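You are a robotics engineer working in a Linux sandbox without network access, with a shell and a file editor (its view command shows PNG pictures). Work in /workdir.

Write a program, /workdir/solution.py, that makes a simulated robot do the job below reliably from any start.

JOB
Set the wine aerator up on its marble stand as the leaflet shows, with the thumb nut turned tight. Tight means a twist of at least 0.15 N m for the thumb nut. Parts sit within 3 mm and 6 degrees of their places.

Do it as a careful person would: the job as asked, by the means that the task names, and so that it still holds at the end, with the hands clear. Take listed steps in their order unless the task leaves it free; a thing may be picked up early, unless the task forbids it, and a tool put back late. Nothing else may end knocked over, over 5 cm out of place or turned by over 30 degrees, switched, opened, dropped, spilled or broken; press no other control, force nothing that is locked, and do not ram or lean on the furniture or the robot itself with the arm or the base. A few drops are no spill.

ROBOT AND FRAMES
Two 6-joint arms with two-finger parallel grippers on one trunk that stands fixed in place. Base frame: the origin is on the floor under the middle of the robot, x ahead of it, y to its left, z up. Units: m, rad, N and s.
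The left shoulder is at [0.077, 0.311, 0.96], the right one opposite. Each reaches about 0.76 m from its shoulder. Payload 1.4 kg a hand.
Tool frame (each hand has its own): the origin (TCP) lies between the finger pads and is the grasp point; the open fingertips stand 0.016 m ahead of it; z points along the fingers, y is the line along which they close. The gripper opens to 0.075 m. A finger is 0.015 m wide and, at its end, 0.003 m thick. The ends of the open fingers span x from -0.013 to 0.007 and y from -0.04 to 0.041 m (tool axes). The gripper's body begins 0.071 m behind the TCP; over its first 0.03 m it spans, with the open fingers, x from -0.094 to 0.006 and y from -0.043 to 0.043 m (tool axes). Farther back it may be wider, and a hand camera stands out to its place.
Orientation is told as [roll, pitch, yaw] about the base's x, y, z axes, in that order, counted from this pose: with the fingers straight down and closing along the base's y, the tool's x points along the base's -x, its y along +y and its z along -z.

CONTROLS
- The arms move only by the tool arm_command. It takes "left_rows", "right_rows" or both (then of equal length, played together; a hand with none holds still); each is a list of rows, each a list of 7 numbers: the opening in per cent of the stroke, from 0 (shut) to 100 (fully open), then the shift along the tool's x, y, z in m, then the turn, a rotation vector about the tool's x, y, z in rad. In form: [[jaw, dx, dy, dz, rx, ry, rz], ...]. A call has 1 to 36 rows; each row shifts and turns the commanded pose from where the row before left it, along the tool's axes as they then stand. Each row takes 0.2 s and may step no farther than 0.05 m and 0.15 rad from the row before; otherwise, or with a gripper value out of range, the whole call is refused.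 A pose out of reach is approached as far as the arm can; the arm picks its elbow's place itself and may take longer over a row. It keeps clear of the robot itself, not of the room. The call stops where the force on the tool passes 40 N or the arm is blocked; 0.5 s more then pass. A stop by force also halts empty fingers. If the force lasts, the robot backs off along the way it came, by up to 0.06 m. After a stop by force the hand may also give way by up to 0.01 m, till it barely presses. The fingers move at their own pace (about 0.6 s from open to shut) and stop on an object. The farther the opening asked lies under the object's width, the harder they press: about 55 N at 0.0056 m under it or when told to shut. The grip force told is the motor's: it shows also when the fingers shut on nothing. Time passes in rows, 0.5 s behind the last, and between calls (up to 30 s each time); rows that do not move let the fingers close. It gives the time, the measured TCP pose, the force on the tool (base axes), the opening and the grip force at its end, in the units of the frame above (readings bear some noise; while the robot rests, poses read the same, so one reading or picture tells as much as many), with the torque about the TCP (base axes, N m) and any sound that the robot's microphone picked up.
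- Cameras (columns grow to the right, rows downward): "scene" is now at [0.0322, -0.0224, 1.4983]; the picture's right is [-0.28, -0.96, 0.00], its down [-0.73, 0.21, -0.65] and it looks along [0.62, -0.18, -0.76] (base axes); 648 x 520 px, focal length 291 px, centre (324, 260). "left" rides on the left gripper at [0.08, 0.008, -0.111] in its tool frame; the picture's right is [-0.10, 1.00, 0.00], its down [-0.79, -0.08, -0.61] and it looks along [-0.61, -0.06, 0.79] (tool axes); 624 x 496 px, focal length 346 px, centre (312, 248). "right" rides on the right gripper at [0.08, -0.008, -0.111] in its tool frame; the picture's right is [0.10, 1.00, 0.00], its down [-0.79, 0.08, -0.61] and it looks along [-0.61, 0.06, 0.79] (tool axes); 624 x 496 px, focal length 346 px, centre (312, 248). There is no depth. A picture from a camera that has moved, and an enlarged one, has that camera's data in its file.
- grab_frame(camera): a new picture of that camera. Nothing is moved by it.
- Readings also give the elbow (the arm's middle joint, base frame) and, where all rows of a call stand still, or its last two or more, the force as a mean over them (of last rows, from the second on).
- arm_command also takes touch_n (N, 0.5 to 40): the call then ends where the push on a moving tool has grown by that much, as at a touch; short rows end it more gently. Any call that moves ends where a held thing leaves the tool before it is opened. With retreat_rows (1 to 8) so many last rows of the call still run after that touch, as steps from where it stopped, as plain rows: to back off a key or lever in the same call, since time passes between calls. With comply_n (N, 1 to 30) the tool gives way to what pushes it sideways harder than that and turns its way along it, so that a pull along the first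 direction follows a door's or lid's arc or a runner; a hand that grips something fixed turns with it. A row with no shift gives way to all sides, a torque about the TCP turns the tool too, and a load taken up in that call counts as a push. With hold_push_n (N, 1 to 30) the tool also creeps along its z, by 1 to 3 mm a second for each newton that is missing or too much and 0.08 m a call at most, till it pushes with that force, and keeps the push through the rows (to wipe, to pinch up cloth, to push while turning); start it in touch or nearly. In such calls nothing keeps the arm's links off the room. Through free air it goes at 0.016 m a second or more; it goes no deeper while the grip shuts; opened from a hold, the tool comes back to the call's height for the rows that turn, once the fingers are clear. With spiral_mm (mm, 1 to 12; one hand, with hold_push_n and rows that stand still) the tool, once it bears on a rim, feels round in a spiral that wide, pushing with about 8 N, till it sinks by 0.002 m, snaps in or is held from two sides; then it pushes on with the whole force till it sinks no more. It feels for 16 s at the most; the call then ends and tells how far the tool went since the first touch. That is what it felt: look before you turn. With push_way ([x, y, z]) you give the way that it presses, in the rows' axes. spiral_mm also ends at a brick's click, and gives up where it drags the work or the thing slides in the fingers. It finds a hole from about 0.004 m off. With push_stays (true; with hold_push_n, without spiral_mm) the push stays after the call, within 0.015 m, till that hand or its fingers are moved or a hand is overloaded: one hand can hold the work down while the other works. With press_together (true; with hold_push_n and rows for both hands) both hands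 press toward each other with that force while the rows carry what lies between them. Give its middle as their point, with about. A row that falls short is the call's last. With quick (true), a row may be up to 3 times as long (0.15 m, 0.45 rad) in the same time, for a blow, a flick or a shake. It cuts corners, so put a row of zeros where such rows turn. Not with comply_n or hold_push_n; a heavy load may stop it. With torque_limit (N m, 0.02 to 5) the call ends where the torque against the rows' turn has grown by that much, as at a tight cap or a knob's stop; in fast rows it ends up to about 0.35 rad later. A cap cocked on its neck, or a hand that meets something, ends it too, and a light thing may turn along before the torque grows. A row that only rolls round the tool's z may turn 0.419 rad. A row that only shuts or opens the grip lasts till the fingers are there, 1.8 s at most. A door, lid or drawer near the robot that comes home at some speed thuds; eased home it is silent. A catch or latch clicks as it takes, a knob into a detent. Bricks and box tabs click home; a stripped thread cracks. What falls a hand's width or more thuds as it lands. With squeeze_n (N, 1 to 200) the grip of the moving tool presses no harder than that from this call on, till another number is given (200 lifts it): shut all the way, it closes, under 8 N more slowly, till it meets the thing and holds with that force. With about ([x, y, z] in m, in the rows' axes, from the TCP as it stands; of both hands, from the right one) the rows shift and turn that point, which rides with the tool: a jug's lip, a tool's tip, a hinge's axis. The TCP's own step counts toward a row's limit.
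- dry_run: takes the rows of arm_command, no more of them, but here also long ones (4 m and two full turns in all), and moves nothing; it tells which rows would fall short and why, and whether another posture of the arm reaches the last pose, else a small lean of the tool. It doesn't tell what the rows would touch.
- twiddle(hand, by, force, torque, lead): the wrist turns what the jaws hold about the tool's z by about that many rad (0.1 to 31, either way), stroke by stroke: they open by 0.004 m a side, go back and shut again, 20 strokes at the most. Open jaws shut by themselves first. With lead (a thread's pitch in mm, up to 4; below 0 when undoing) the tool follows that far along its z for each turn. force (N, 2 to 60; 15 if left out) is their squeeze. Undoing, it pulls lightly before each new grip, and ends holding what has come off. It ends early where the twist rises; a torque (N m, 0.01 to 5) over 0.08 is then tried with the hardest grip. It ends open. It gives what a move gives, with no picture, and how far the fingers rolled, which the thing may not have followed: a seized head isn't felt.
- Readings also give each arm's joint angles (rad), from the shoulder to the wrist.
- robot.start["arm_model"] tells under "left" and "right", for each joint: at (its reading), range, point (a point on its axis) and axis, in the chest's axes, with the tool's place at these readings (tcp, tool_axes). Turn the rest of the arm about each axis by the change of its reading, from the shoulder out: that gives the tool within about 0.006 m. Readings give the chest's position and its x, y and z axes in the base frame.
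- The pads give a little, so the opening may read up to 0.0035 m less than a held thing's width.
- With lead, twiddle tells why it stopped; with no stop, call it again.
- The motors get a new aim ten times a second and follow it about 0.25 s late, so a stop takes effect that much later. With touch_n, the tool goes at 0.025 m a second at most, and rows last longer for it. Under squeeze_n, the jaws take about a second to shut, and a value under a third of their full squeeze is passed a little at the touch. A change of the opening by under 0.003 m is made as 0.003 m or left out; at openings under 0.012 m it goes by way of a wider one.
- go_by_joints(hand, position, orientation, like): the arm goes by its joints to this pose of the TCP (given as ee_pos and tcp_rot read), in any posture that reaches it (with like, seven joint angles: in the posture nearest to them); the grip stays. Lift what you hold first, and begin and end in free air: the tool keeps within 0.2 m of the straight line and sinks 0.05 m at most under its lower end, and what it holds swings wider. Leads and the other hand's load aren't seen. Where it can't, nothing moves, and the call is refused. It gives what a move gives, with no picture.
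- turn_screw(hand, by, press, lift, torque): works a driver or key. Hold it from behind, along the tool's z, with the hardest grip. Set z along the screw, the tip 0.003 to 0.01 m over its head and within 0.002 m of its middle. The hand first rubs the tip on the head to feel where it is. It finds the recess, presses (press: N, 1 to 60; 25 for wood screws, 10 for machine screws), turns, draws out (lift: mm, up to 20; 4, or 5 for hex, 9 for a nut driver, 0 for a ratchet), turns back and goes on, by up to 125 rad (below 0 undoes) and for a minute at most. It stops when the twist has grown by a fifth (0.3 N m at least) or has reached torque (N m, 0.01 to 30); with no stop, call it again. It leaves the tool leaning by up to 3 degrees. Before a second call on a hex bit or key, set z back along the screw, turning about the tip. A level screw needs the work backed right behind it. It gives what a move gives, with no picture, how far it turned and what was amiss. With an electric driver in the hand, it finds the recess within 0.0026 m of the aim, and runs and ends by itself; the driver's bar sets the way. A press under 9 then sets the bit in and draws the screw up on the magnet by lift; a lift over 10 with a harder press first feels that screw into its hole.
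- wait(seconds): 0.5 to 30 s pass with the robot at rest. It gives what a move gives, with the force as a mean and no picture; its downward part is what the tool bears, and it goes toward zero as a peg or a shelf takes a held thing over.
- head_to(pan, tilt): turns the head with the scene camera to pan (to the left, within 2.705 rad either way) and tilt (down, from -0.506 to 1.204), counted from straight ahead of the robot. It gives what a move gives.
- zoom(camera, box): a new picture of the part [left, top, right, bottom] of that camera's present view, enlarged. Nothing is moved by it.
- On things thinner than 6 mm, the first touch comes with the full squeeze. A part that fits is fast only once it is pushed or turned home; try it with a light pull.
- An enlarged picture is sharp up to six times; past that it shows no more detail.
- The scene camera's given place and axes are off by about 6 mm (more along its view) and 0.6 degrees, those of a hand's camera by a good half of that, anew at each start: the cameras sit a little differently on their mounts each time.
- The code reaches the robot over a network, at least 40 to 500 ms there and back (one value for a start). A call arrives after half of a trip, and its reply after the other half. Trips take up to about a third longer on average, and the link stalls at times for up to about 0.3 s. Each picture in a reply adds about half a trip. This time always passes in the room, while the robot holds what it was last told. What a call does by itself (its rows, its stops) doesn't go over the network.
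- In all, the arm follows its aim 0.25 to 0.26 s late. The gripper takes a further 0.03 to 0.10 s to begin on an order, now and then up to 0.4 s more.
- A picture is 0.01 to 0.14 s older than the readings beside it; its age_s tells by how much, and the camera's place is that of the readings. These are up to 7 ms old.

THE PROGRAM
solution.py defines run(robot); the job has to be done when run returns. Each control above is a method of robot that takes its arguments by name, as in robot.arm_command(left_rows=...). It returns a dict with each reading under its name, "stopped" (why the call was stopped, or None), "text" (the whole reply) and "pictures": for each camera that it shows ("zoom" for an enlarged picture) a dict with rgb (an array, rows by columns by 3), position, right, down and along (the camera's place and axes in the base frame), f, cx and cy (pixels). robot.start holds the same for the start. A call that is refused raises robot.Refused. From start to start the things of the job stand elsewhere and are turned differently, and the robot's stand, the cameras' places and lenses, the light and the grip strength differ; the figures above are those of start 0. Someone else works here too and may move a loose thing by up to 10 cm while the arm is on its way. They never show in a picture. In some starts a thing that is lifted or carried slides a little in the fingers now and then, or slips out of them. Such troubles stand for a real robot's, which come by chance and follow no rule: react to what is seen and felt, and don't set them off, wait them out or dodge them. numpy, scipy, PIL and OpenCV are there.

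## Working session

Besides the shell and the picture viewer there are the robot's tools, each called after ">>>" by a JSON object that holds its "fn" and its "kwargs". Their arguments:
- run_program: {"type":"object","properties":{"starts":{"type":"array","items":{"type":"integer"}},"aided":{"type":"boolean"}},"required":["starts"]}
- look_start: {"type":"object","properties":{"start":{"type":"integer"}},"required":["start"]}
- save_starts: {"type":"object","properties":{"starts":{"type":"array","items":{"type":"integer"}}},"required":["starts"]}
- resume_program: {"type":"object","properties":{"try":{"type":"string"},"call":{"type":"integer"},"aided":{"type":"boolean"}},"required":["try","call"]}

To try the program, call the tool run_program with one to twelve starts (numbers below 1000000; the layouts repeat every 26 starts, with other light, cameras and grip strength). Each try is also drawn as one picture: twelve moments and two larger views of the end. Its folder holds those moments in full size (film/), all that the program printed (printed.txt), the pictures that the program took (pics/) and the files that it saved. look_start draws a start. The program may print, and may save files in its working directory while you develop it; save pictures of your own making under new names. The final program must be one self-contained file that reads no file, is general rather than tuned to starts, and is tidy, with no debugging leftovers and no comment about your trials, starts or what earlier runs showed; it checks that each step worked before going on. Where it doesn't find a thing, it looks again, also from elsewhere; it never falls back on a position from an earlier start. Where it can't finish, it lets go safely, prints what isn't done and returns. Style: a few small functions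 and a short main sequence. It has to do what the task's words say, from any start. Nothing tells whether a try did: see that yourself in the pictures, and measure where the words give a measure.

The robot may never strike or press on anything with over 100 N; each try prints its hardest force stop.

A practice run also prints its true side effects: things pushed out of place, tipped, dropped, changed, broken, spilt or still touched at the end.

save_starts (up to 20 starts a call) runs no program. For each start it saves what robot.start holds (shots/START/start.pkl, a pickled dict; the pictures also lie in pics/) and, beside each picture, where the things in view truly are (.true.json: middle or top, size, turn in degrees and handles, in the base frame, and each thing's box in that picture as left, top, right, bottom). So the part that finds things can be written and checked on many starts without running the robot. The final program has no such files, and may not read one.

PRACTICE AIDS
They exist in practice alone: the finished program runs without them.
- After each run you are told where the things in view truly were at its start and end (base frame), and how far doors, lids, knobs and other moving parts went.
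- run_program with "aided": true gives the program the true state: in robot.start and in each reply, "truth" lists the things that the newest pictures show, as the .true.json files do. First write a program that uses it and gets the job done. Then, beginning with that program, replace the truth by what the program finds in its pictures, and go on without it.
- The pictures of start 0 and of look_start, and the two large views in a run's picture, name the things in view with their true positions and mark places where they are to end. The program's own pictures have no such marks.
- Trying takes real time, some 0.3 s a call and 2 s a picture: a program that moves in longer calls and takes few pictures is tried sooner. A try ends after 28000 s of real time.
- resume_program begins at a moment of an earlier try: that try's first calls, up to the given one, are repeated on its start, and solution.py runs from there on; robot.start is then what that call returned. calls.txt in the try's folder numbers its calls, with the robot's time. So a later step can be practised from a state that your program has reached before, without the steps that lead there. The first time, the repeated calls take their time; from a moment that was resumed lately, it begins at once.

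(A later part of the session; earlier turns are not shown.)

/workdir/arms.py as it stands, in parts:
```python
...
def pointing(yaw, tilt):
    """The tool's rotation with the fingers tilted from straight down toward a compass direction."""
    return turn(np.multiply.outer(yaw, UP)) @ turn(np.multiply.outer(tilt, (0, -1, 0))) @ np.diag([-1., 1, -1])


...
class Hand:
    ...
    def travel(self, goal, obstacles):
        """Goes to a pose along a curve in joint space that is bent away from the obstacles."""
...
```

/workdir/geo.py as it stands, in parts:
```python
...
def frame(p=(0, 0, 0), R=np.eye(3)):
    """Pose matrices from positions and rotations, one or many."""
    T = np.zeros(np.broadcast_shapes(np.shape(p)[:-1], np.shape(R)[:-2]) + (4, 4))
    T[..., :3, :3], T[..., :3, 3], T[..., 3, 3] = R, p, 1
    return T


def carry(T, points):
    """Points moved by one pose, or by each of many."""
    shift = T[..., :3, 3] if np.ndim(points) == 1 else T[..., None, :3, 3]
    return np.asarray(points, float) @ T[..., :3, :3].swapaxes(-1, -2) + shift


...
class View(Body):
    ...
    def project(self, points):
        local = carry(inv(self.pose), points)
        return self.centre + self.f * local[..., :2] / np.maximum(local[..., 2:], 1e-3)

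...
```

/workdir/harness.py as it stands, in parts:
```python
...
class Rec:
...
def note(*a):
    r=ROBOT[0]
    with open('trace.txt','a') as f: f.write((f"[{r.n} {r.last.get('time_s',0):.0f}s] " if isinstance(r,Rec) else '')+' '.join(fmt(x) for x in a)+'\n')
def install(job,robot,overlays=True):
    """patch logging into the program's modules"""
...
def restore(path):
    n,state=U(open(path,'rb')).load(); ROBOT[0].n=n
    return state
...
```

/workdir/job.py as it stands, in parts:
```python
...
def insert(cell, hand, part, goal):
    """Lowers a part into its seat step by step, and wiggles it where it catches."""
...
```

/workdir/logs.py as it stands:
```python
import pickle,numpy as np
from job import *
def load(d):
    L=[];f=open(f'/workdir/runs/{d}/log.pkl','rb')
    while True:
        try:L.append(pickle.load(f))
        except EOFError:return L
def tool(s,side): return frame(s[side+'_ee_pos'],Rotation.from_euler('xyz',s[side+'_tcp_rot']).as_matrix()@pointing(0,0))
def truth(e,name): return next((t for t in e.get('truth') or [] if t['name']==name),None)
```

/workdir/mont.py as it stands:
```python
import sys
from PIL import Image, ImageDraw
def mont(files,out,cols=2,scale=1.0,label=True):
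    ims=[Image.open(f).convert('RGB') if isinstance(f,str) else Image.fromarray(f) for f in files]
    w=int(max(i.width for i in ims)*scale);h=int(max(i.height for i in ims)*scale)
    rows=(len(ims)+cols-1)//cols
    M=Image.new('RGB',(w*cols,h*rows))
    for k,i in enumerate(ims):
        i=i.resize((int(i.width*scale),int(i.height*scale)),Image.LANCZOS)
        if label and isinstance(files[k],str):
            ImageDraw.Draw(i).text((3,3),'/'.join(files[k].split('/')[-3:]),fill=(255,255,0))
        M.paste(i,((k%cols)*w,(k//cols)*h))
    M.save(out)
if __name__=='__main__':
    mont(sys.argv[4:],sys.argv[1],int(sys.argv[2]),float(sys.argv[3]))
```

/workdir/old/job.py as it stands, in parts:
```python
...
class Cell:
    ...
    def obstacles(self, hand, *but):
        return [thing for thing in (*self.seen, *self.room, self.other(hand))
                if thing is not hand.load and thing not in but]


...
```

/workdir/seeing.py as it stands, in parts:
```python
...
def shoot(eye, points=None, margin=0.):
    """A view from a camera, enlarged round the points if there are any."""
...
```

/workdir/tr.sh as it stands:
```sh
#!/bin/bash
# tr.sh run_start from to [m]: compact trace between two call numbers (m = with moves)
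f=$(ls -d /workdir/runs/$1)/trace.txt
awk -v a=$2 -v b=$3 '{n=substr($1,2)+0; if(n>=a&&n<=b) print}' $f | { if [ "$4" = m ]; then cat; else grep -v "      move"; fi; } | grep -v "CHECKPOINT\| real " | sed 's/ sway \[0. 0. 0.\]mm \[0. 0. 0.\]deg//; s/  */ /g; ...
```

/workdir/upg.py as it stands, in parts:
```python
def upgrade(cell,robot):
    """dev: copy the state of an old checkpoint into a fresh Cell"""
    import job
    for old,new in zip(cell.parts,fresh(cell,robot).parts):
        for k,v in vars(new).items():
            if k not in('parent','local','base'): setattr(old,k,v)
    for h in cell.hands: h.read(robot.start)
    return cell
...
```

>>> {"fn": "run_program", "kwargs": {"starts": [11,28,29,30,31,32,33,34,35,36,37,38], "aided": true}}

```text
start 11: the program ran to its end; ended at 677 s after 431 calls; force stops 0; side effects: none; picture: runs/020_start11/film.png
truly, at the start (base frame, m): marble aerator stand middle [0.467, 0.035, 0.88], turned -45.0 degrees; drip cup middle [0.534, -0.081, 0.778], turned -122.0 degrees; ring arm middle [0.341, 0.164, 0.779], turned 118.0 degrees; wine aerator middle [0.343, -0.022, 0.819], turned -91.0 degrees; sediment sieve middle [0.491, -0.184, 0.781], turned 75.0 degrees; thumb nut middle [0.255, 0.121, 0.778], turned -45.0 degrees; black work board middle [0.435, 0.01, 0.796], turned -45.0 degrees; aerator leaflet middle [0.592, 0.154, 0.893], turned -45.0 degrees; record brush middle [0.382, 0.382, 0.771], turned -53.0 degrees; screw cap middle [0.692, 0.231, 1.127], turned 135.0 degrees; middle table drawer middle [0.504, 0.08, 0.639], slid to 0.0 (shut 0.0, open 0.33); coaster middle [0.283, 0.481, 0.763], turned -35.0 degrees; bottle stopper middle [0.544, 0.495, 1.009], turned -57.0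 degrees
truly, at the end (base frame, m): marble aerator stand middle [0.468, 0.038, 0.88], turned -44.0 degrees; drip cup middle [0.487, 0.02, 0.798], turned -93.0 degrees; ring arm middle [0.465, 0.042, 0.969], turned -45.0 degrees; wine aerator middle [0.487, 0.021, 0.957], turned -59.0 degrees; sediment sieve middle [0.487, 0.021, 1.005], turned 60.0 degrees; thumb nut middle [0.432, 0.073, 0.988], turned -98.0 degrees; coaster middle [0.283, 0.481, 0.763], turned -35.0 degrees; coaster middle [0.198, 0.566, 0.763], turned -45.0 degrees; record brush middle [0.382, 0.382, 0.771], turned -53.0 degrees; bottle stopper middle [0.456, 0.576, 1.073], turned -35.0 degrees; whisky bottle middle [0.456, 0.576, 0.943], turned -35.0 degrees; bottle stopper middle [0.544, 0.495, 1.009], turned -57.0 degrees; whisky bottle middle [0.544, 0.495, 0.911], turned -57.0 degrees; pickup head middle [0.451, 0.748, 0.915], turned to -4.1 degrees (shut -9.0, open 2.0)
truly, parts that move: middle table drawer slides from 0 (shut) to 330 (open) mm: 0 at the start, 0 to 0 on the way, 0 at the end; pickup head turns from -9 (shut) to 2 (open) degrees: -4.1 at the start, -4.1 to -4.1 on the way, -4.1 at the end; cue lever turns from 0 (shut) to 50 (open) degrees: 50 at the start, 50 to 50 on the way, 50 at the end
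Trying again: the drip cup is not where it was
Trying again: the drip cup is not where it was
Trying again: stopped in row 3 (left hand): the arm was blocked (forearm on something outside); the commanded pose is now the measured one

start 28: the program ran to its end; ended at 656 s after 402 calls; force stops 0; side effects: none; picture: runs/020_start28/film.png
truly, at the start (base frame, m): marble aerator stand middle [0.469, -0.033, 0.88], turned -45.0 degrees; drip cup middle [0.362, 0.088, 0.778], turned 89.0 degrees; ring arm middle [0.336, 0.193, 0.779], turned 46.0 degrees; wine aerator middle [0.378, -0.085, 0.819], turned 66.0 degrees; sediment sieve middle [0.609, -0.225, 0.781], turned -87.0 degrees; thumb nut middle [0.257, 0.052, 0.778], turned -45.0 degrees; black work board middle [0.437, -0.058, 0.796], turned -45.0 degrees; record brush middle [0.382, 0.311, 0.771], turned -53.0 degrees; aerator leaflet middle [0.592, 0.083, 0.893], turned -45.0 degrees; coaster middle [0.283, 0.41, 0.763], turned -35.0 degrees; screw cap middle [0.699, 0.167, 0.975], turned 135.0 degrees; bottle stopper middle [0.544, 0.424, 1.009], turned -57.0 degrees
truly, at the end (base frame, m): marble aerator stand middle [0.468, -0.034, 0.88], turned -46.0 degrees; drip cup middle [0.486, -0.052, 0.798], turned 89.0 degrees; ring arm middle [0.465, -0.03, 0.969], turned -47.0 degrees; wine aerator middle [0.486, -0.052, 0.957], turned 95.0 degrees; sediment sieve middle [0.487, -0.052, 1.005], turned -50.0 degrees; thumb nut middle [0.434, 0.002, 0.988], turned -101.0 degrees; bottle stopper middle [0.456, 0.506, 1.073], turned -35.0 degrees; coaster middle [0.283, 0.41, 0.763], turned -35.0 degrees; coaster middle [0.198, 0.495, 0.763], turned -45.0 degrees;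 whisky bottle middle [0.456, 0.506, 0.943], turned -35.0 degrees; record brush middle [0.382, 0.311, 0.771], turned -53.0 degrees; bottle stopper middle [0.544, 0.424, 1.009], turned -57.0 degrees; whisky bottle middle [0.544, 0.424, 0.911], turned -57.0 degrees; pickup head middle [0.451, 0.677, 0.915], turned to -4.1 degrees (shut -9.0, open 2.0); cue lever middle [0.488, 0.673, 0.898], turned to 50.0 degrees (shut 0.0, open 50.0); record player middle [0.346, 0.74, 0.858], turned -45.0 degrees
truly, parts that move: pickup head turns from -9 (shut) to 2 (open) degrees: -4.1 at the start, -4.1 to -4.1 on the way, -4.1 at the end; tonearm turns from 0 (shut) to 38 (open) degrees: -0 at the start, -0 to -0 on the way, -0 at the end; cue lever turns from 0 (shut) to 50 (open) degrees: 50 at the start, 50 to 50 on the way, 50 at the end; power and volume knob turns from 0 (shut) to 240 (open) degrees: -0 at the start, -0 to -0 on the way, -0 at the end; speed knob turns from 0 (shut) to 60 (open) degrees: 60 at the start, 60 to 60 on the way, 60 at the end
Trying again: stopped in row 7 (right hand): the held thing left the tool; the commanded pose is now the measured one
Trying again: stopped in row 7 (right hand): the held thing left the tool; the commanded pose is now the measured one

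start 29: the program ran to its end; ended at 727 s after 484 calls; force stops 0; side effects: none; picture: runs/020_start29/film.png
truly, at the start (base frame, m): marble aerator stand middle [0.505, -0.073, 0.88], turned -90.0 degrees; drip cup middle [0.409, 0.016, 0.778], turned -96.0 degrees; ring arm middle [0.491, 0.11, 0.779], turned 96.0 degrees; wine aerator middle [0.498, -0.226, 0.819], turned 175.0 degrees; sediment sieve middle [0.387, -0.108, 0.781], turned -95.0 degrees; thumb nut middle [0.415, 0.137, 0.778], turned -90.0 degrees; black work board middle [0.465, -0.068, 0.796], turned -90.0 degrees; aerator leaflet middle [0.678, -0.01, 0.893], turned -90.0 degrees
truly, at the end (base frame, m): marble aerator stand middle [0.506, -0.071, 0.88], turned -91.0 degrees; drip cup middle [0.506, -0.097, 0.798], turned -107.0 degrees; ring arm middle [0.507, -0.066, 0.969], turned -91.0 degrees; wine aerator middle [0.507, -0.096, 0.957], turned -171.0 degrees; sediment sieve middle [0.507, -0.097, 1.005], turned -97.0 degrees; thumb nut middle [0.507, -0.021, 0.988], turned -124.0 degrees
truly, parts that move: middle table drawer slides from 0 (shut) to 330 (open) mm: 0 at the start, 0 to 0 on the way, 0 at the end
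Trying again: the drip cup does not sit in its place
Trying again: the thumb nut is not where it was

start 30: the program ran to its end; ended at 617 s after 414 calls; force stops 0; side effects: none; picture: runs/020_start30/film.png
truly, at the start (base frame, m): marble aerator stand middle [0.54, -0.033, 0.88], turned -45.0 degrees; drip cup middle [0.383, 0.019, 0.778], turned 165.0 degrees; ring arm middle [0.423, 0.098, 0.779], turned -45.0 degrees; wine aerator middle [0.581, -0.266, 0.819], turned 30.0 degrees; sediment sieve middle [0.483, -0.167, 0.781], turned -60.0 degrees; thumb nut middle [0.404, -0.08, 0.778], turned -110.0 degrees; record brush middle [0.452, 0.311, 0.771], turned -53.0 degrees; black work board middle [0.508, -0.058, 0.796], turned -45.0 degrees; coaster middle [0.353, 0.41, 0.763], turned -35.0 degrees; aerator leaflet middle [0.663, 0.083, 0.893], turned -45.0 degrees
truly, at the end (base frame, m): marble aerator stand middle [0.54, -0.033, 0.88], turned -45.0 degrees; drip cup middle [0.557, -0.05, 0.798], turned -120.0 degrees; ring arm middle [0.536, -0.03, 0.969], turned -45.0 degrees; wine aerator middle [0.557, -0.05, 0.957], turned 77.0 degrees; sediment sieve middle [0.557, -0.05, 1.005], turned -44.0 degrees; thumb nut middle [0.504, 0.002, 0.988], turned -122.0 degrees; coaster middle [0.269, 0.495, 0.763], turned -45.0 degrees; coaster middle [0.353, 0.41, 0.763], turned -35.0 degrees; power and volume knob middle [0.466, 0.588, 0.892], turned to -0.0 degrees (shut 0.0, open 240.0); bottle stopper middle [0.527, 0.506, 1.073], turned -35.0 degrees; whisky bottle middle [0.527, 0.506, 0.943], turned -35.0 degrees; record brush middle [0.452, 0.311, 0.771], turned -53.0 degrees; bottle stopper middle [0.615, 0.425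, 1.009], turned -57.0 degrees; pickup head middle [0.521, 0.677, 0.915], turned to -4.1 degrees (shut -9.0, open 2.0); turntable platter middle [0.396, 0.782, 0.891], turned to -0.0 degrees (shut 0.0, open 360.0); record player middle [0.417, 0.74, 0.858], turned -45.0 degrees
truly, parts that move: pickup head turns from -9 (shut) to 2 (open) degrees: -4.1 at the start, -4.1 to -4.1 on the way, -4.1 at the end; turntable platter turns from 0 (shut) to 360 (open) degrees: -0 at the start, -0 to -0 on the way, -0 at the end; power and volume knob turns from 0 (shut) to 240 (open) degrees: -0 at the start, -0 to -0 on the way, -0 at the end; middle table drawer slides from 0 (shut) to 330 (open) mm: 0 at the start, 0 to 0 on the way, 0 at the end; speed knob turns from 0 (shut) to 60 (open) degrees: 60 at the start, 60 to 60 on the way, 60 at the end
Trying again: stopped in row 7 (right hand): the held thing left the tool; the commanded pose is now the measured one

start 31: the program ran to its end; ended at 679 s after 371 calls; force stops 1, the hardest at 40 N; side effects: none; picture: runs/020_start31/film.png
truly, at the start (base frame, m): marble aerator stand middle [0.508, -0.005, 0.88], turned -90.0 degrees; drip cup middle [0.399, 0.074, 0.778], turned -112.0 degrees; ring arm middle [0.518, 0.17, 0.779], turned -90.0 degrees; wine aerator middle [0.395, -0.049, 0.819], turned 67.0 degrees; sediment sieve middle [0.53, -0.181, 0.781], turned -4.0 degrees; thumb nut middle [0.558, 0.261, 0.771], turned -92.0 degrees; black work board middle [0.468, 0.0, 0.796], turned -90.0 degrees; aerator leaflet middle [0.678, -0.01, 0.893], turned -90.0 degrees
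truly, at the end (base frame, m): marble aerator stand middle [0.51, -0.006, 0.88], turned -91.0 degrees; drip cup middle [0.508, -0.031, 0.798], turned -83.0 degrees; ring arm middle [0.509, 0.0, 0.969], turned -92.0 degrees; wine aerator middle [0.508, -0.03, 0.957], turned 66.0 degrees; sediment sieve middle [0.508, -0.03, 1.005], turned 9.0 degrees; thumb nut middle [0.511, 0.044, 0.988], turned -139.0 degrees
truly, parts that move: middle table drawer slides from 0 (shut) to 330 (open) mm: 0 at the start, 0 to 0 on the way, 0 at the end; right table drawer slides from 0 (shut) to 330 (open) mm: 0 at the start, 0 to 0 on the way, 0 at the end; left table drawer slides from 0 (shut) to 330 (open) mm: 0 at the start, 0 to 0 on the way, 0 at the end
Trying again: stopped in row 2 (right hand): the force on the tool passed its limit at 40 N (the readings are from after the stop); the commanded pose is now the measured one

start 32: the program ran to its end; ended at 571 s after 364 calls; force stops 0; side effects: none; picture: runs/020_start32/film.png
truly, at the start (base frame, m): marble aerator stand middle [0.469, 0.108, 0.88], turned -45.0 degrees; drip cup middle [0.323, 0.063, 0.778], turned 137.0 degrees; ring arm middle [0.352, 0.239, 0.779], turned -45.0 degrees; wine aerator middle [0.433, -0.017, 0.819], turned -174.0 degrees; sediment sieve middle [0.574, -0.103, 0.781], turned 138.0 degrees; thumb nut middle [0.276, 0.18, 0.778], turned 129.0 degrees; black work board middle [0.437, 0.084, 0.796], turned -45.0 degrees; aerator leaflet middle [0.592, 0.225, 0.893], turned -45.0 degrees; record brush middle [0.382, 0.453, 0.771], turned -53.0 degrees; screw cap middle [0.692, 0.302, 1.127], turned 135.0 degrees; coaster middle [0.283, 0.552, 0.763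], turned -35.0 degrees; middle table drawer middle [0.504, 0.151, 0.639], slid to 0.0 (shut 0.0, open 0.33); whisky bottle middle [0.544, 0.566, 0.911], turned -57.0 degrees; foil capsule middle [0.769, 0.27, 1.051], turned 135.0 degrees; bottle stopper middle [0.456, 0.647, 1.073], turned -35.0 degrees
truly, at the end (base frame, m): marble aerator stand middle [0.469, 0.108, 0.88], turned -45.0 degrees; drip cup middle [0.487, 0.091, 0.798], turned 106.0 degrees; ring arm middle [0.465, 0.112, 0.969], turned -46.0 degrees; wine aerator middle [0.486, 0.089, 0.957], turned -159.0 degrees; sediment sieve middle [0.486, 0.089, 1.005], turned 137.0 degrees; thumb nut middle [0.433, 0.143, 0.988], turned 87.0 degrees; coaster middle [0.283, 0.552, 0.763], turned -35.0 degrees; record brush middle [0.382, 0.453, 0.771], turned -53.0 degrees; coaster middle [0.198, 0.636, 0.763], turned -45.0 degrees; bottle stopper middle [0.456, 0.647, 1.073], turned -35.0 degrees; whisky bottle middle [0.456, 0.647, 0.943], turned -35.0 degrees; bottle stopper middle [0.544, 0.566, 1.009], turned -57.0 degrees; whisky bottle middle [0.544, 0.566, 0.911], turned -57.0 degrees
truly, parts that move: middle table drawer slides from 0 (shut) to 330 (open) mm: 0 at the start, 0 to 0 on the way, 0 at the end; power and volume knob turns from 0 (shut) to 240 (open) degrees: -0 at the start, -0 to -0 on the way, -0 at the end; speed knob turns from 0 (shut) to 60 (open) degrees: 60 at the start, 60 to 60 on the way, 60 at the end
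Trying again: the ring arm is not where it was

start 33: the program ran to its end; ended at 654 s after 429 calls; force stops 0; side effects: none; picture: runs/020_start33/film.png
truly, at the start (base frame, m): marble aerator stand middle [0.557, 0.018, 0.88], turned -86.0 degrees; drip cup middle [0.427, 0.004, 0.778], turned -147.0 degrees; ring arm middle [0.568, 0.22, 0.779], turned -90.0 degrees; wine aerator middle [0.422, -0.107, 0.819], turned -115.0 degrees; sediment sieve middle [0.492, -0.207, 0.779], turned 128.0 degrees; thumb nut middle [0.468, 0.255, 0.778], turned -90.0 degrees
truly, at the end (base frame, m): marble aerator stand middle [0.558, 0.018, 0.88], turned -86.0 degrees; drip cup middle [0.56, -0.006, 0.798], turned -99.0 degrees; ring arm middle [0.557, 0.024, 0.969], turned -86.0 degrees; wine aerator middle [0.56, -0.006, 0.957], turned -112.0 degrees; sediment sieve middle [0.56, -0.006, 1.005], turned -140.0 degrees; thumb nut middle [0.554, 0.068, 0.988], turned -114.0 degrees
truly, parts that move: middle table drawer slides from 0 (shut) to 330 (open) mm: 0 at the start, 0 to 0 on the way, 0 at the end; left table drawer slides from 0 (shut) to 330 (open) mm: 0 at the start, 0 to 0 on the way, 0 at the end; right table drawer slides from 0 (shut) to 330 (open) mm: 0 at the start, 0 to 0 on the way, 0 at the end

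start 34: the program ran to its end; ended at 638 s after 352 calls; force stops 0; side effects: none; picture: runs/020_start34/film.png
truly, at the start (base frame, m): marble aerator stand middle [0.49, -0.06, 0.88], turned -45.0 degrees; drip cup middle [0.331, -0.036, 0.778], turned -45.0 degrees; ring arm middle [0.373, 0.071, 0.779], turned -45.0 degrees; wine aerator middle [0.471, -0.193, 0.819], turned -83.0 degrees; sediment sieve middle [0.576, -0.308, 0.781], turned 120.0 degrees; thumb nut middle [0.367, -0.089, 0.778], turned 38.0 degrees; record brush middle [0.417, 0.276, 0.771], turned -53.0 degrees; black work board middle [0.459, -0.085, 0.796], turned -45.0 degrees; coaster middle [0.318, 0.375, 0.763], turned -35.0 degrees; aerator leaflet middle [0.628, 0.048, 0.893], turned -45.0 degrees; bottle stopper middle [0.58, 0.389, 1.009], turned -57.0 degrees; coaster middle [0.233, 0.46, 0.763], turned -45.0 degrees
truly, at the end (base frame, m): marble aerator stand middle [0.492, -0.057, 0.88], turned -46.0 degrees; drip cup middle [0.51, -0.076, 0.798], turned -78.0 degrees; ring arm middle [0.489, -0.053, 0.969], turned -46.0 degrees; wine aerator middle [0.51, -0.075, 0.957], turned -86.0 degrees; sediment sieve middle [0.51, -0.075, 1.005], turned 133.0 degrees; thumb nut middle [0.458, -0.021, 0.988], turned 19.0 degrees; coaster middle [0.233, 0.46, 0.763], turned -45.0 degrees; coaster middle [0.318, 0.375, 0.763], turned -35.0 degrees; speed knob middle [0.407, 0.586, 0.892], turned to 60.0 degrees (shut 0.0, open 60.0); power and volume knob middle [0.43, 0.552, 0.892], turned to -0.0 degrees (shut 0.0, open 240.0); bottle stopper middle [0.491, 0.47, 1.073], turned -35.0 degrees; whisky bottle middle [0.491, 0.47, 0.943], turned -35.0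 degrees; record brush middle [0.417, 0.276, 0.771], turned -53.0 degrees; pickup head middle [0.486, 0.642, 0.915], turned to -4.1 degrees (shut -9.0, open 2.0); turntable platter middle [0.36, 0.747, 0.891], turned to -0.0 degrees (shut 0.0, open 360.0); bottle stopper middle [0.58, 0.389, 1.009], turned -57.0 degrees
truly, parts that move: power and volume knob turns from 0 (shut) to 240 (open) degrees: -0 at the start, -0 to -0 on the way, -0 at the end; pickup head turns from -9 (shut) to 2 (open) degrees: -4.1 at the start, -4.1 to -4.1 on the way, -4.1 at the end; turntable platter turns from 0 (shut) to 360 (open) degrees: -0 at the start, -0 to -0 on the way, -0 at the end; speed knob turns from 0 (shut) to 60 (open) degrees: 60 at the start, 60 to 60 on the way, 60 at the end

start 35: the program ran to its end; ended at 581 s after 378 calls; force stops 0; side effects: none; picture: runs/020_start35/film.png
truly, at the start (base frame, m): marble aerator stand middle [0.504, 0.036, 0.88], turned -90.0 degrees; drip cup middle [0.384, 0.077, 0.778], turned -94.0 degrees; ring arm middle [0.515, 0.211, 0.779], turned -90.0 degrees; wine aerator middle [0.502, -0.118, 0.819], turned 110.0 degrees; sediment sieve middle [0.459, -0.219, 0.778], turned 9.0 degrees; thumb nut middle [0.454, 0.214, 0.778], turned 162.0 degrees
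truly, at the end (base frame, m): marble aerator stand middle [0.505, 0.036, 0.88], turned -91.0 degrees; drip cup middle [0.505, 0.011, 0.798], turned -137.0 degrees; ring arm middle [0.505, 0.041, 0.969], turned -91.0 degrees; wine aerator middle [0.505, 0.011, 0.957], turned 124.0 degrees; sediment sieve middle [0.506, 0.011, 1.005], turned 82.0 degrees; thumb nut middle [0.506, 0.086, 0.988], turned 150.0 degrees
truly, parts that move: middle table drawer slides from 0 (shut) to 330 (open) mm: 0 at the start, 0 to 0 on the way, 0 at the end; left table drawer slides from 0 (shut) to 330 (open) mm: 0 at the start, 0 to 0 on the way, 0 at the end; right table drawer slides from 0 (shut) to 330 (open) mm: 0 at the start, 0 to 0 on the way, 0 at the end

start 36: the program ran to its end; ended at 663 s after 382 calls; force stops 0; side effects: none; picture: runs/020_start36/film.png
truly, at the start (base frame, m): marble aerator stand middle [0.458, 0.045, 0.88], turned -90.0 degrees; drip cup middle [0.357, 0.131, 0.778], turned 91.0 degrees; ring arm middle [0.468, 0.22, 0.779], turned -90.0 degrees; wine aerator middle [0.465, -0.114, 0.819], turned 160.0 degrees; sediment sieve middle [0.371, -0.199, 0.781], turned 99.0 degrees; thumb nut middle [0.341, 0.032, 0.778], turned -70.0 degrees; black work board middle [0.418, 0.05, 0.796], turned -90.0 degrees; aerator leaflet middle [0.628, 0.04, 0.893], turned -90.0 degrees; middle table drawer middle [0.513, 0.05, 0.639], slid to 0.0 (shut 0.0, open 0.33)
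truly, at the end (base frame, m): marble aerator stand middle [0.459, 0.045, 0.88], turned -90.0 degrees; drip cup middle [0.459, 0.021, 0.798], turned 68.0 degrees; ring arm middle [0.459, 0.05, 0.969], turned -91.0 degrees; wine aerator middle [0.458, 0.019, 0.957], turned 176.0 degrees; sediment sieve middle [0.459, 0.02, 1.005], turned 134.0 degrees; thumb nut middle [0.459, 0.095, 0.988], turned -52.0 degrees
truly, parts that move: middle table drawer slides from 0 (shut) to 330 (open) mm: 0 at the start, 0 to 0 on the way, 0 at the end; left table drawer slides from 0 (shut) to 330 (open) mm: 0 at the start, 0 to 0 on the way, 0 at the end; right table drawer slides from 0 (shut) to 330 (open) mm: 0 at the start, 0 to 0 on the way, 0 at the end
Trying again: stopped in row 6 (left hand): the held thing left the tool; the commanded pose is now the measured one

start 37: the program ran to its end; ended at 183 s after 120 calls; force stops 0; side effects: none; picture: runs/020_start37/film.png
truly, at the start (base frame, m): marble aerator stand middle [0.467, 0.035, 0.88], turned -45.0 degrees; drip cup middle [0.534, -0.081, 0.778], turned -122.0 degrees; ring arm middle [0.341, 0.164, 0.779], turned 118.0 degrees; wine aerator middle [0.343, -0.022, 0.819], turned -91.0 degrees; sediment sieve middle [0.491, -0.185, 0.781], turned 75.0 degrees; thumb nut middle [0.255, 0.121, 0.778], turned -45.0 degrees; black work board middle [0.435, 0.01, 0.796], turned -45.0 degrees; aerator leaflet middle [0.592, 0.154, 0.893], turned -45.0 degrees; record brush middle [0.382, 0.382, 0.771], turned -53.0 degrees; screw cap middle [0.693, 0.231, 1.127], turned 135.0 degrees; middle table drawer middle [0.504, 0.08, 0.639], slid to 0.0 (shut 0.0, open 0.33); coaster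 middle [0.283, 0.481, 0.763], turned -35.0 degrees
truly, at the end (base frame, m): marble aerator stand middle [0.467, 0.035, 0.88], turned -45.0 degrees; drip cup middle [0.534, -0.081, 0.778], turned -122.0 degrees; ring arm middle [0.341, 0.164, 0.779], turned 118.0 degrees; wine aerator middle [0.343, -0.022, 0.819], turned -91.0 degrees; sediment sieve middle [0.491, -0.185, 0.781], turned 75.0 degrees; thumb nut middle [0.255, 0.121, 0.778], turned -45.0 degrees; coaster middle [0.283, 0.481, 0.763], turned -35.0 degrees; coaster middle [0.198, 0.566, 0.763], turned -45.0 degrees; bottle stopper middle [0.456, 0.576, 1.073], turned -35.0 degrees; record brush middle [0.382, 0.382, 0.771], turned -53.0 degrees; whisky bottle middle [0.456, 0.576, 0.943], turned -35.0 degrees; bottle stopper middle [0.544, 0.495, 1.009], turned -57.0 degrees; whisky bottle middle [0.544, 0.495, 0.911], turned -57.0 degrees; pickup head middle [0.451, 0.748, 0.915], turned to -4.1 degrees (shut -9.0, open 2.0); cue lever middle [0.489, 0.743, 0.898], turned to 50.0 degrees (shut 0.0, open 50.0)
truly, parts that move: middle table drawer slides from 0 (shut) to 330 (open) mm: 0 at the start, 0 to 0 on the way, 0 at the end; pickup head turns from -9 (shut) to 2 (open) degrees: -4.1 at the start, -4.1 to -4.1 on the way, -4.1 at the end; cue lever turns from 0 (shut) to 50 (open) degrees: 50 at the start, 50 to 50 on the way, 50 at the end; power and volume knob turns from 0 (shut) to 240 (open) degrees: -0 at the start, -0 to -0 on the way, -0 at the end; speed knob turns from 0 (shut) to 60 (open) degrees: 60 at the start, 60 to 60 on the way, 60 at the end
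Trying again: the drip cup is not where it was
Trying again: the drip cup is not where it was
Trying again: the drip cup is not where it was
Trying again: the drip cup is not where it was
Trying again: the drip cup is not where it was
Trying again: the drip cup is not where it was
Trying again: the drip cup is not where it was
Trying again: the drip cup is not where it was
Not done: place the drip cup, place the ring arm, place the thumb nut, tighten the thumb nut, place the aerator, place the sieve

start 38: the program ran to its end; ended at 726 s after 481 calls; force stops 1, the hardest at 43 N; side effects: none; picture: runs/020_start38/film.png
truly, at the start (base frame, m): marble aerator stand middle [0.508, -0.005, 0.88], turned -90.0 degrees; drip cup middle [0.388, 0.016, 0.778], turned -87.0 degrees; ring arm middle [0.518, 0.17, 0.779], turned -90.0 degrees; wine aerator middle [0.533, -0.233, 0.819], turned 173.0 degrees; sediment sieve middle [0.447, -0.216, 0.781], turned -96.0 degrees; thumb nut middle [0.408, 0.142, 0.778], turned -176.0 degrees
truly, at the end (base frame, m): marble aerator stand middle [0.511, -0.005, 0.88], turned -91.0 degrees; drip cup middle [0.511, -0.03, 0.798], turned -136.0 degrees; ring arm middle [0.511, 0.0, 0.969], turned -91.0 degrees; wine aerator middle [0.512, -0.03, 0.957], turned -171.0 degrees; sediment sieve middle [0.512, -0.029, 1.005], turned -108.0 degrees; thumb nut middle [0.512, 0.045, 0.988], turned 171.0 degrees
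truly, parts that move: middle table drawer slides from 0 (shut) to 330 (open) mm: 0 at the start, 0 to 0 on the way, 0 at the end; right table drawer slides from 0 (shut) to 330 (open) mm: 0 at the start, 0 to 0 on the way, 0 at the end; left table drawer slides from 0 (shut) to 330 (open) mm: 0 at the start, 0 to 0 on the way, 0 at the end
Trying again: stopped in row 3 (right hand): the held thing left the tool; the commanded pose is now the measured one
Trying again: stopped in row 7 (right hand): the force on the tool passed its limit at 43 N (the readings are from after the stop); the commanded pose is now the measured one
Trying again: stopped in row 4 (left hand): the held thing left the tool; the commanded pose is now the measured one
Trying again: the thumb nut is not where it was
Trying again: stopped in row 1 (left hand): the held thing left the tool; the commanded pose is now the measured one
Trying again: stopped in row 5 (right hand): the held thing left the tool; the commanded pose is now the measured one
```

```bash
cd /workdir && cat > drops.sh <<'E'
#!/bin/bash
# drops.sh run: the true motion at every drop or stop
for d in /workdir/runs/$1_start*; do grep -B3 "move.*\(left the tool\|passed its limit\|blocked\)" $d/trace.txt | grep "TRUE\|stopped" | sed "s/^/$(basename $d | cut -c10-) /; s/  */ /g; s/ d \[.*deg F/ F/; s/; the commanded.*//; s/(the readings.*//" | cut -c1-150; done
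E
chmod +x drops.sh; ./drops.sh 020
```

```text
11 [91 134s] TRUE marble aerator stand [0.467, 0.035, 0.88] -> [0.471, 0.035, 0.883] yaw -45 tilt 2
11 [92 135s] TRUE marble aerator stand [0.471, 0.035, 0.883] -> [0.468, 0.036, 0.88] yaw -46 tilt 0
11 [92 135s] move left 3 F [-4.3 2.4 4.8] T [-0.11 -0.29 0.06] gap 0.0481 stopped in row 3 (left hand): the arm was blocked (forearm on something outs
28 [303 513s] move right 7 F [-3.1 -1.5 -0.6] T [-0.04 0.03 0.07] gap 0 stopped in row 7 (right hand): the held thing left the tool
28 [352 582s] TRUE sediment sieve [0.609, -0.225, 0.807] -> [0.706, -0.3, 0.772] yaw -88 tilt 0
28 [352 582s] move right 25 F [0.7 0.1 0.7] T [-0.01 0.05 0.01] gap 0.0204 stopped in row 7 (right hand): the held thing left the tool
30 [339 522s] move right 7 F [-1. 0.5 -0.8] T [ 0. -0.01 -0.02] gap 0.0168 stopped in row 7 (right hand): the held thing left the tool
31 [27 56s] TRUE drip cup [0.533, 0.003, 0.882] -> [0.526, 0.0, 0.869] yaw -81 tilt 11
31 [27 56s] move right 14 F [ 5.5 -1.6 4.2] T [0.84 0.02 0.11] gap 0.0556 stopped in row 2 (right hand): the force on the tool passed its limit at 40 
36 [26 49s] TRUE drip cup [0.355, 0.131, 0.805] -> [0.345, 0.063, 0.788] yaw 96 tilt 24
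36 [26 49s] move left 23 F [ 0.6 -0.7 -1.1] T [ 0.04 -0.09 0.01] gap 0.035 stopped in row 6 (left hand): the held thing left the tool
38 [23 33s] move right 3 F [-3. -2.1 -0.1] T [ 0.06 -0.02 -0.04] gap 0.0299 stopped in row 3 (right hand): the held thing left the tool
38 [53 75s] TRUE drip cup [0.513, -0.005, 0.839] -> [0.514, 0.002, 0.839] yaw -54 tilt 11
38 [53 75s] move right 7 F [-3.9 -7.6 10. ] T [ 1.32 -0.15 0.14] gap 0.0546 stopped in row 7 (right hand): the force on the tool passed its limit at 4
38 [93 131s] TRUE ring arm [0.514, 0.172, 0.819] -> [0.54, 0.177, 0.779] yaw -90 tilt 0
38 [93 131s] move left 21 F [-1. -0.4 0.3] T [ 0. 0.02 -0.04] gap 0 stopped in row 4 (left hand): the held thing left the tool
38 [160 218s] move left 6 F [-1.5 0.5 0. ] T [ 0.03 -0.04 0.01] gap 0 stopped in row 1 (left hand): the held thing left the tool
38 [436 664s] TRUE sediment sieve [0.447, -0.217, 0.809] -> [0.498, -0.205, 0.781] yaw -94 tilt 0
38 [436 664s] move right 25 F [ 1.8 0. -0.9] T [-0.01 0.04 0.01] gap 0.0139 stopped in row 5 (right hand): the held thing left the tool
```

```bash
cd /workdir && f(){ echo "== $1"; ./tr.sh 020_start$1 $2 $3 m | grep -v "fit scene\|vs truth" | sed 's/deg F.*gap/ gap/; s/; the comm.*//' | cut -c1-125; }; f 28 300 320; f 30 337 358; f 38 20 23;  f 38 158 176
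```

```text
== 28
[300] fit right x1.6 aerator0.88 sway [-0.2 0.2 -0.1]mm [0. 0.1 -0.1]deg 
[301] move right 2 d [-1.3 0.1 11.9]mm [-0.1 0. 0.2] gap 0.0749 
[302] move right 1 d [0. 0. 0.]mm [0. 0. 0.] gap 0.0509 
[302] gripped 0.0509
[303] move right 7 d [-54. -1. -51.9]mm [-0. 0. 0.] gap 0 stopped in row 7 (right hand): the held thing left the tool
[303] MISHAP stopped in row 7 (right hand): the held thing left the tool
[304] move right 1 d [0. 0. 0.]mm [0. 0. 0.] gap 0.0149 
[305] move right 4 d [1.1 -0.6 -39.9]mm [-0. 0. 0.] gap 0.0149 
[306] move right 4 d [-28.5 0.3 -28.1]mm [-0.2 0.3 -0.1] gap 0.0149 
[307] move right 13 d [216. -284.9 -137.1]mm [26.7 47.8 61.2] gap 0.0149 
[314] found aerator 0.8416 p[371.1 -83.6 769.5] yaw-44.6 tilt1.1
[314] plan aerator right 0.5617 (6,4) False
[315] move right 14 d [-159.8 307.7 187.]mm [-25.5 -48.2 -60.8] gap 0.0744 
[316] fit right x1.4 aerator0.80 sway [-0.3 0.9 0.3]mm [0. -0.1 0.3]deg 
[317] move right 2 d [-3.6 -2.3 16.3]mm [0.3 0. 1.4] gap 0.0744 
[318] move right 3 d [-2.1 0.9 27.3]mm [0.1 -0.2 0.5] gap 0.0744 
[319] fit right x1.6 aerator0.87 sway [0.3 -1.3 -0.2]mm [-0. 0.1 -0.3]deg 
[320] move right 3 d [-1.1 1.3 12.9]mm [0. 0.1 -0.4] gap 0.0744 
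== 30
[337] move right 1 d [2.2 -0.7 -2.5]mm [0.1 0.2 -0.2] gap 0.0749 
[338] move right 1 d [0. 0. 0.]mm [0. 0. 0.] gap 0.0515 
[338] gripped 0.0515
[339] move right 7 d [-56.5 -0.7 -49.2]mm [0. 0. -0.] gap 0.0168 stopped in row 7 (right hand): the held thing left the tool;
[339] MISHAP stopped in row 7 (right hand): the held thing left the tool
[340] move right 1 d [0. 0. 0.]mm [0. 0. 0.] gap 0.0316 
[341] move right 4 d [-1.4 -0.8 -39.9]mm [-0. -0. 0.] gap 0.0316 
[342] move right 4 d [-29.5 0.3 -28.7]mm [0.1 0.2 0.1] gap 0.0316 
[343] move right 14 d [273.9 -227.6 -148.4]mm [10.9 49.2 17.4] gap 0.0316 
[350] found aerator 0.8915 p[575.1 -265.5 769.8] yaw-45.3 tilt0.1
[350] plan aerator right 0.8064 (3,4) False
[351] move right 15 d [-234.4 249.1 204.4]mm [-10.7 -49. -16.7] gap 0.0741 
[352] fit right x1.4 aerator0.82 sway [-0. 0.5 -0.1]mm [0. -0. 0.1]deg 
[353] move right 2 d [-0.5 -3.7 19.]mm [1.2 -0.5 0.9] gap 0.0741 
[354] move right 1 d [-1.7 -0.2 -2.9]mm [0.2 -0.2 0.1] gap 0.0741 
[355] move right 3 d [1.3 0.2 26.]mm [-0.2 0.1 -0.1] gap 0.0741 
[356] fit right x1.6 aerator0.90 sway [0. 0.7 -0.2]mm [0. 0. 0.1]deg 
[357] move right 3 d [1.2 -1. 13.4]mm [-0.3 0.3 -0.1] gap 0.0741 
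[358] move right 1 d [0.6 1.5 -0.1]mm [-0.1 -0.1 -0.1] gap 0.0741 
== 38
[20] fit right x2.9 cup0.76 sway [-0.5 0.5 -0.4]mm [-0. 0.1 0.1]deg 
[21] move right 3 d [0.2 -0.2 12.9]mm [0.1 -0.1 0.2] gap 0.075 
[22] move right 1 d [0. 0. 0.]mm [0. 0. 0.] gap 0.0546 
[22] gripped 0.0546
[23] move right 3 d [-12.8 -0.5 -27.1]mm [0. 0. -0.] gap 0.0299 stopped in row 3 (right hand): the held thing left the tool; 
[23] MISHAP stopped in row 3 (right hand): the held thing left the tool
== 38
[158] fit left x1.4 nut0.25 sway [0.1 0.5 -0.5]mm [-0. 0. 0.1]deg MISSED
[159] study thumb nut 0.2078 p[406.1 149.1 786.6] yaw-90.4 tilt8.1
[159] MISHAP the thumb nut is not where it was
[160] move left 6 d [-97.4 124.5 -51.8]mm [-8.6 -1. -12.] gap 0 stopped in row 1 (left hand): the held thing left the tool; t
[160] MISHAP stopped in row 1 (left hand): the held thing left the tool
[161] move left 1 d [0. 0. 0.]mm [0. 0. 0.] gap 0.015 
[162] move left 4 d [2. -1.6 -39.9]mm [-0. 0. 0.] gap 0.015 
[163] move left 4 d [-23.5 -3. -32.8]mm [-0.3 0.3 -0.1] gap 0.015 
[164] move left 13 d [116.6 283.4 -167.2]mm [-11.5 38. -35.3] gap 0.015 
[167] seat ring arm [-0.3 0.1 0.5]mm [2.1 -0. 0.1]deg
[173] found thumb nut 0.8572 p[406.7 147.7 769.6] yaw-89.7 tilt0.6
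[173] plan thumb nut left 0.8155 (4,7) False
[174] move left 13 d [-115. -264.7 235.1]mm [19.3 -35. 51.] gap 0.05 
[175] fit left x1.7 nut0.93 sway [0.6 1.5 0.5]mm [-0.2 -0.2 0.3]deg 
[176] move left 2 d [3.1 1.5 15.9]mm [-0.7 -0.8 0.7] gap 0.05 
```

```bash
cd /workdir && f(){ echo "== $1"; ./tr.sh 020_start$1 $2 $3 m | grep -v "fit scene\|vs truth" | sed 's/; the comm.*//' | cut -c1-150; }; f 31 23 34; f 38 48 58; python - <<'E'
from logs import *
np.set_printoptions(precision=3,suppress=True,linewidth=150)
for d,n in (('020_start31',27),('020_start38',53),('020_start11',92)):
    L=load(d)
    for e in L[n-1:n+1]:
        s=e['state']; side='left' if 'left_rows' in e['args'] else 'right'
        print(d,e['n'],e['call'],s[side+'_ee_pos'],s[side+'_tcp_rot'],s[side+'_joint angles'],s[side+'_elbow'])
    print(e['text'][:300])
E
```

```text
== 31
[23] TRUE drip cup [0.399, 0.074, 0.778] -> [0.399, 0.073, 0.804] yaw -112 tilt 0
[23] move right 3 d [-12.6 1.4 -27.1]mm [-0. -0. -0.]deg F [0.1 -0.2 -3.8] T [0.03 -0.02 0.04] gap 0.0556 
[24] fit right x2.5 cup0.76 sway [0.7 -1. -1.5]mm [-0. 0. -0.1]deg 
[25] TRUE drip cup [0.399, 0.074, 0.804] -> [0.533, 0.003, 0.882] yaw -81 tilt 13
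[25] move right 34 d [118.6 -40.3 -67.6]mm [-18.4 5.7 -42.8]deg F [-2.5 -7.5 22.4] T [1.72 0.19 0.17] gap 0.0556 
[26] fit right x1.5 stand0.67 cup0.85 sway [5.5 1. 8.4]mm [1.5 -0.9 -0.2]deg 
[26] left [-25. -32.9 -84.9]mm [-11.5 4.8 0.7]deg
[27] TRUE drip cup [0.533, 0.003, 0.882] -> [0.526, 0.0, 0.869] yaw -81 tilt 11
[27] move right 14 d [67.2 10.5 46.1]mm [-1. 12.5 0.2]deg F [5.5 -1.6 4.2] T [0.84 0.02 0.11] gap 0.0556 stopped in row 2 (right hand): the force on t
[27] MISHAP stopped in row 2 (right hand): the force on the tool passed its limit at 40 N (the readings are from after the stop)
[28] TRUE drip cup [0.526, 0.0, 0.869] -> [0.457, -0.27, 0.894] yaw -156 tilt 4
[28] move right 12 d [167.3 -165.4 -130.7]mm [36.9 8.2 66.5]deg F [8. 0.9 0.5] T [0. 0.05 0.02] gap 0.0556 
[30] fit right x2.3 cup0.76 sway [-6.9 -0.6 -7.3]mm [-0.3 1.5 0.2]deg 
[31] TRUE drip cup [0.456, -0.27, 0.894] -> [0.514, -0.03, 0.84] yaw -83 tilt 1
[31] move right 11 d [-129.5 175.9 116.7]mm [-30.7 -0.5 -67.6]deg F [-10.8 -4.7 -0.8] T [0.03 -0.03 -0.07] gap 0.0556 
[32] fit right x1.5 stand0.87 cup0.90 sway [-1.6 1.2 -1.5]mm [-0.6 0. 0.3]deg 
[32] left [-6.7 1.4 -42.6]mm [0.9 0.8 -0.]deg
[33] TRUE drip cup [0.514, -0.03, 0.84] -> [0.507, -0.03, 0.806] yaw -83 tilt 0
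[33] move right 6 d [15.4 5. 30.1]mm [-1. -0.5 0.4]deg F [-10.1 -5.1 -0.8] T [0.01 -0.11 0.02] gap 0.0556 
[34] fit right x2.8 stand0.61 cup0.84 sway [0.5 -0.5 -0.6]mm [0. -0. -0.]deg 
[34] left [0.1 1. -7.5]mm [0.2 -0.1 0.]deg
== 38
[48] TRUE drip cup [0.386, 0.014, 0.804] -> [0.51, -0.023, 0.846] yaw -59 tilt 1
[48] move right 18 d [-4.9 -101. -16.]mm [-14.7 2.5 -30.5]deg F [-6.7 -3.9 1.2] T [0.16 -0.01 -0.02] gap 0.0546 
[49] fit right x1.5 stand0.83 cup0.85 sway [-0.1 1.8 1.1]mm [0. 0.2 -0.1]deg 
[49] left [-2.3 -6.2 -47.7]mm [-1. 0.5 0.]deg
[50] TRUE drip cup [0.51, -0.023, 0.846] -> [0.513, -0.005, 0.839] yaw -57 tilt 9
[50] move right 7 d [22. 1.7 32.4]mm [-0.2 1.1 0.1]deg F [-7.1 -9.1 25.2] T [2.04 -0.52 0.2] gap 0.0546 
[51] fit right x1.8 stand0.33 cup0.84 sway [0.7 -1.1 0.5]mm [0.1 -0.1 -0.1]deg MISSED
[52] fit right x1.5 stand0.75 cup0.84 sway [1.8 2.4 6.7]mm [0.7 -0.4 -0.]deg 
[52] left [-4.9 -25.4 -40.4]mm [-9.1 0.6 0.4]deg
[53] TRUE drip cup [0.513, -0.005, 0.839] -> [0.514, 0.002, 0.839] yaw -54 tilt 11
[53] move right 7 d [34. 0.8 15.3]mm [0.8 9.1 -1.1]deg F [-3.9 -7.6 10.] T [1.32 -0.15 0.14] gap 0.0546 stopped in row 7 (right hand): the force on th
[53] MISHAP stopped in row 7 (right hand): the force on the tool passed its limit at 43 N (the readings are from after the stop)
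[54] TRUE drip cup [0.514, 0.002, 0.839] -> [0.458, -0.275, 0.895] yaw -136 tilt 5
[54] move right 16 d [177.6 -145.9 -181.9]mm [45. 15.7 63.9]deg F [-0.8 -0.3 -0.9] T [-0.07 -0.06 0.02] gap 0.0541 
[56] fit right x2.3 cup0.80 sway [-3.1 -0.3 -5.8]mm [-0.4 0.9 0.3]deg 
[57] TRUE drip cup [0.458, -0.275, 0.895] -> [0.507, -0.027, 0.839] yaw -134 tilt 0
[57] move right 12 d [-73.1 207.3 59.3]mm [-2.5 0.6 0.6]deg F [-9.9 -6.7 -1.] T [0.04 -0.01 0.07] gap 0.0541 
[58] fit right x1.6 stand0.81 cup0.82 sway [0.3 -1. -1.9]mm [-0.4 0.2 -0.]deg 
[58] left [1.9 -2.5 -40.8]mm [0.3 0.1 -0.]deg
020_start31 26 zoom [0.5242, -0.0068, 0.8895] [0.047, -0.635, 1.224] [0.475, 0.866, 0.0, 1.007, 0.805, 1.117, -0.656] [0.257, -0.1988, 1.131]
020_start31 27 arm_command [0.5215, -0.0073, 0.8857] [0.067, -0.642, 1.218] [0.469, 0.864, 0.0, 1.03, 0.792, 1.098, -0.66] [0.257, -0.2, 1.1318]
time_s: 56.5
left_ee_pos: [0.1995, 0.4213, 1.0199]
left_tcp_rot: [0.0, -0.005, 0.396]
left_force: [-0.2, -0.1, 0.2]
left_torque: [-0.02, 0.01, 0.0]
left_finger_gap: 0.075
left_gripper_force: 0.1
left_joint angles: [-0.656, -0.164, 0.0, 1.815, 1.485, 1.571, -0.26]
left_elbow: [0.0421, 0.286, 1.2202]

020_start38 52 zoom [0.5118, -0.0074, 0.8478] [0.007, -0.578, 1.359] [0.497, 0.894, 0.0, 1.1, 0.75, 1.138, -0.777] [0.2578, -0.192, 1.125]
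020_start38 53 arm_command [0.5138, 0.0012, 0.8529] [0.012, -0.627, 1.4] [0.494, 0.904, 0.0, 1.075, 0.752, 1.084, -0.805] [0.26, -0.192, 1.123]
time_s: 75.1
left_ee_pos: [0.2008, 0.4211, 1.0185]
left_tcp_rot: [0.0, -0.003, 0.396]
left_force: [0.7, -0.3, -0.9]
left_torque: [0.0, 0.0, -0.02]
left_finger_gap: 0.075
left_gripper_force: 0.1
left_joint angles: [-0.653, -0.161, 0.0, 1.817, 1.48, 1.569, -0.255]
left_elbow: [0.0432, 0.2869, 1.221]
r
020_start11 91 arm_command [0.3797, 0.109, 0.8206] [-0.082, -0.34, 0.524] [0.553, 0.41, 0.0, 1.983, 0.508, 1.827, 1.033] [0.1659, 0.2339, 1.2018]
020_start11 92 arm_command [0.3886, 0.1049, 0.8246] [-0.117, -0.363, 0.538] [0.553, 0.407, 0.0, 1.977, 0.478, 1.833, 1.031] [0.1659, 0.235, 1.2019]
time_s: 135.0
left_ee_pos: [0.3886, 0.1049, 0.8246]
left_tcp_rot: [-0.117, -0.363, 0.538]
left_force: [-4.3, 2.4, 4.8]
left_torque: [-0.11, -0.29, 0.06]
left_finger_gap: 0.0481
left_gripper_force: 0.1
left_joint angles: [0.553, 0.407, 0.0, 1.977, 0.478, 1.833, 1.031]
left_elbow: [0.1659, 0.235, 1.20
```

```bash
cd /workdir && cat > solution.py <<'E'
import sys; sys.path.insert(0,'/workdir')
import job, harness, traceback, upg, cv2
from job import *
from harness import note
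def run(robot):
    robot=harness.Rec(robot); harness.install(job,robot)
    try:
        cell=upg.upgrade(harness.restore('/workdir/runs/020_start38/ck_41.pkl' if 0 else sorted(__import__('glob').glob('/workdir/runs/020_start38/ck_3?.pkl'))[0])[0],robot)
        L,R=cell.hands
        pts=carry(cell.stand.pose,[(-.05,0,.22),(.1,0,.25),(0,0,0)])
        def keep(name,eye,v):
            for p in carry(R.pose,BALLS[:,:3]): cv2.circle(v.rgb,tuple(v.project(p).astype(int).tolist()),2,(255,0,0),-1)
            cv2.imwrite(name,v.rgb[...,::-1])
        keep('h.png',cell.head,shoot(cell.head,pts,0.06))
        for k,(p,yaw,tilt) in enumerate((((0.33,0.08,1.0),-0.3,1.3),((0.45,0.25,1.02),-1.3,1.3))):
            L.travel(frame(p,pointing(yaw,tilt)),cell.obstacles(L))
            keep(f'l{k}.png',L,shoot(L))
    except Exception: harness.note(traceback.format_exc()); print(traceback.format_exc()[-300:])
E
ls runs/020_start38/ck*
```

```text
runs/020_start38/ck_107.pkl
runs/020_start38/ck_13.pkl
runs/020_start38/ck_147.pkl
runs/020_start38/ck_173.pkl
runs/020_start38/ck_201.pkl
runs/020_start38/ck_37.pkl
runs/020_start38/ck_394.pkl
runs/020_start38/ck_426.pkl
runs/020_start38/ck_447.pkl
runs/020_start38/ck_481.pkl
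runs/020_start38/ck_55.pkl
runs/020_start38/ck_79.pkl
```

>>> {"fn": "resume_program", "kwargs": {"try": "020_start38", "call": 50}}

```text
start 38: the program ran to its end; ended at 80 s after 5 calls; force stops 0; side effects: drip cup is still touched; aerator stand is still touched; picture: runs/021_start38/film.png
truly, at the start (base frame, m): marble aerator stand middle [0.508, -0.005, 0.88], turned -90.0 degrees; drip cup middle [0.388, 0.016, 0.778], turned -87.0 degrees; ring arm middle [0.518, 0.17, 0.779], turned -90.0 degrees; wine aerator middle [0.533, -0.233, 0.819], turned 173.0 degrees; sediment sieve middle [0.447, -0.216, 0.781], turned -96.0 degrees; thumb nut middle [0.408, 0.142, 0.778], turned -176.0 degrees
truly, at the end (base frame, m): marble aerator stand middle [0.509, -0.003, 0.88], turned -90.0 degrees; drip cup middle [0.515, -0.004, 0.839], turned -56.0 degrees; ring arm middle [0.518, 0.17, 0.779], turned -90.0 degrees; wine aerator middle [0.533, -0.233, 0.819], turned 173.0 degrees; sediment sieve middle [0.447, -0.216, 0.781], turned -96.0 degrees; thumb nut middle [0.408, 0.142, 0.778], turned -176.0 degrees; black work board middle [0.468, 0.0, 0.796], turned -90.0 degrees; aerator leaflet middle [0.678, -0.01, 0.893], turned -90.0 degrees; middle table drawer middle [0.563, 0.0, 0.639], slid to 0.0 (shut 0.0, open 0.33); screw cap middle [0.812, -0.027, 0.975], turned 90.0 degrees; record brush middle [0.69, 0.3, 0.771], turned -98.0 degrees; foil capsule middle [0.819, -0.18, 0.978], turned 90.0 degrees; foil capsule middle [0.834, -0.103, 1.051], turned 90.0 degrees; screw cap middle [0.803, -0.027, 1.127], turned 90.0 degrees; coaster middle [0.69, 0.44, 0.763], turned -80.0 degrees; booklet middle [0.916,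 0.078, 0.855], turned 0.0 degrees
truly, parts that move: middle table drawer slides from 0 (shut) to 330 (open) mm: 0 at the start, 0 to 0 on the way, 0 at the end
```

```bash
cd /workdir/runs/021_start38 && python ../../mont.py /workdir/tmp/m.png 3 1 h.png l0.png l1.png
```

```text
(no output)
```

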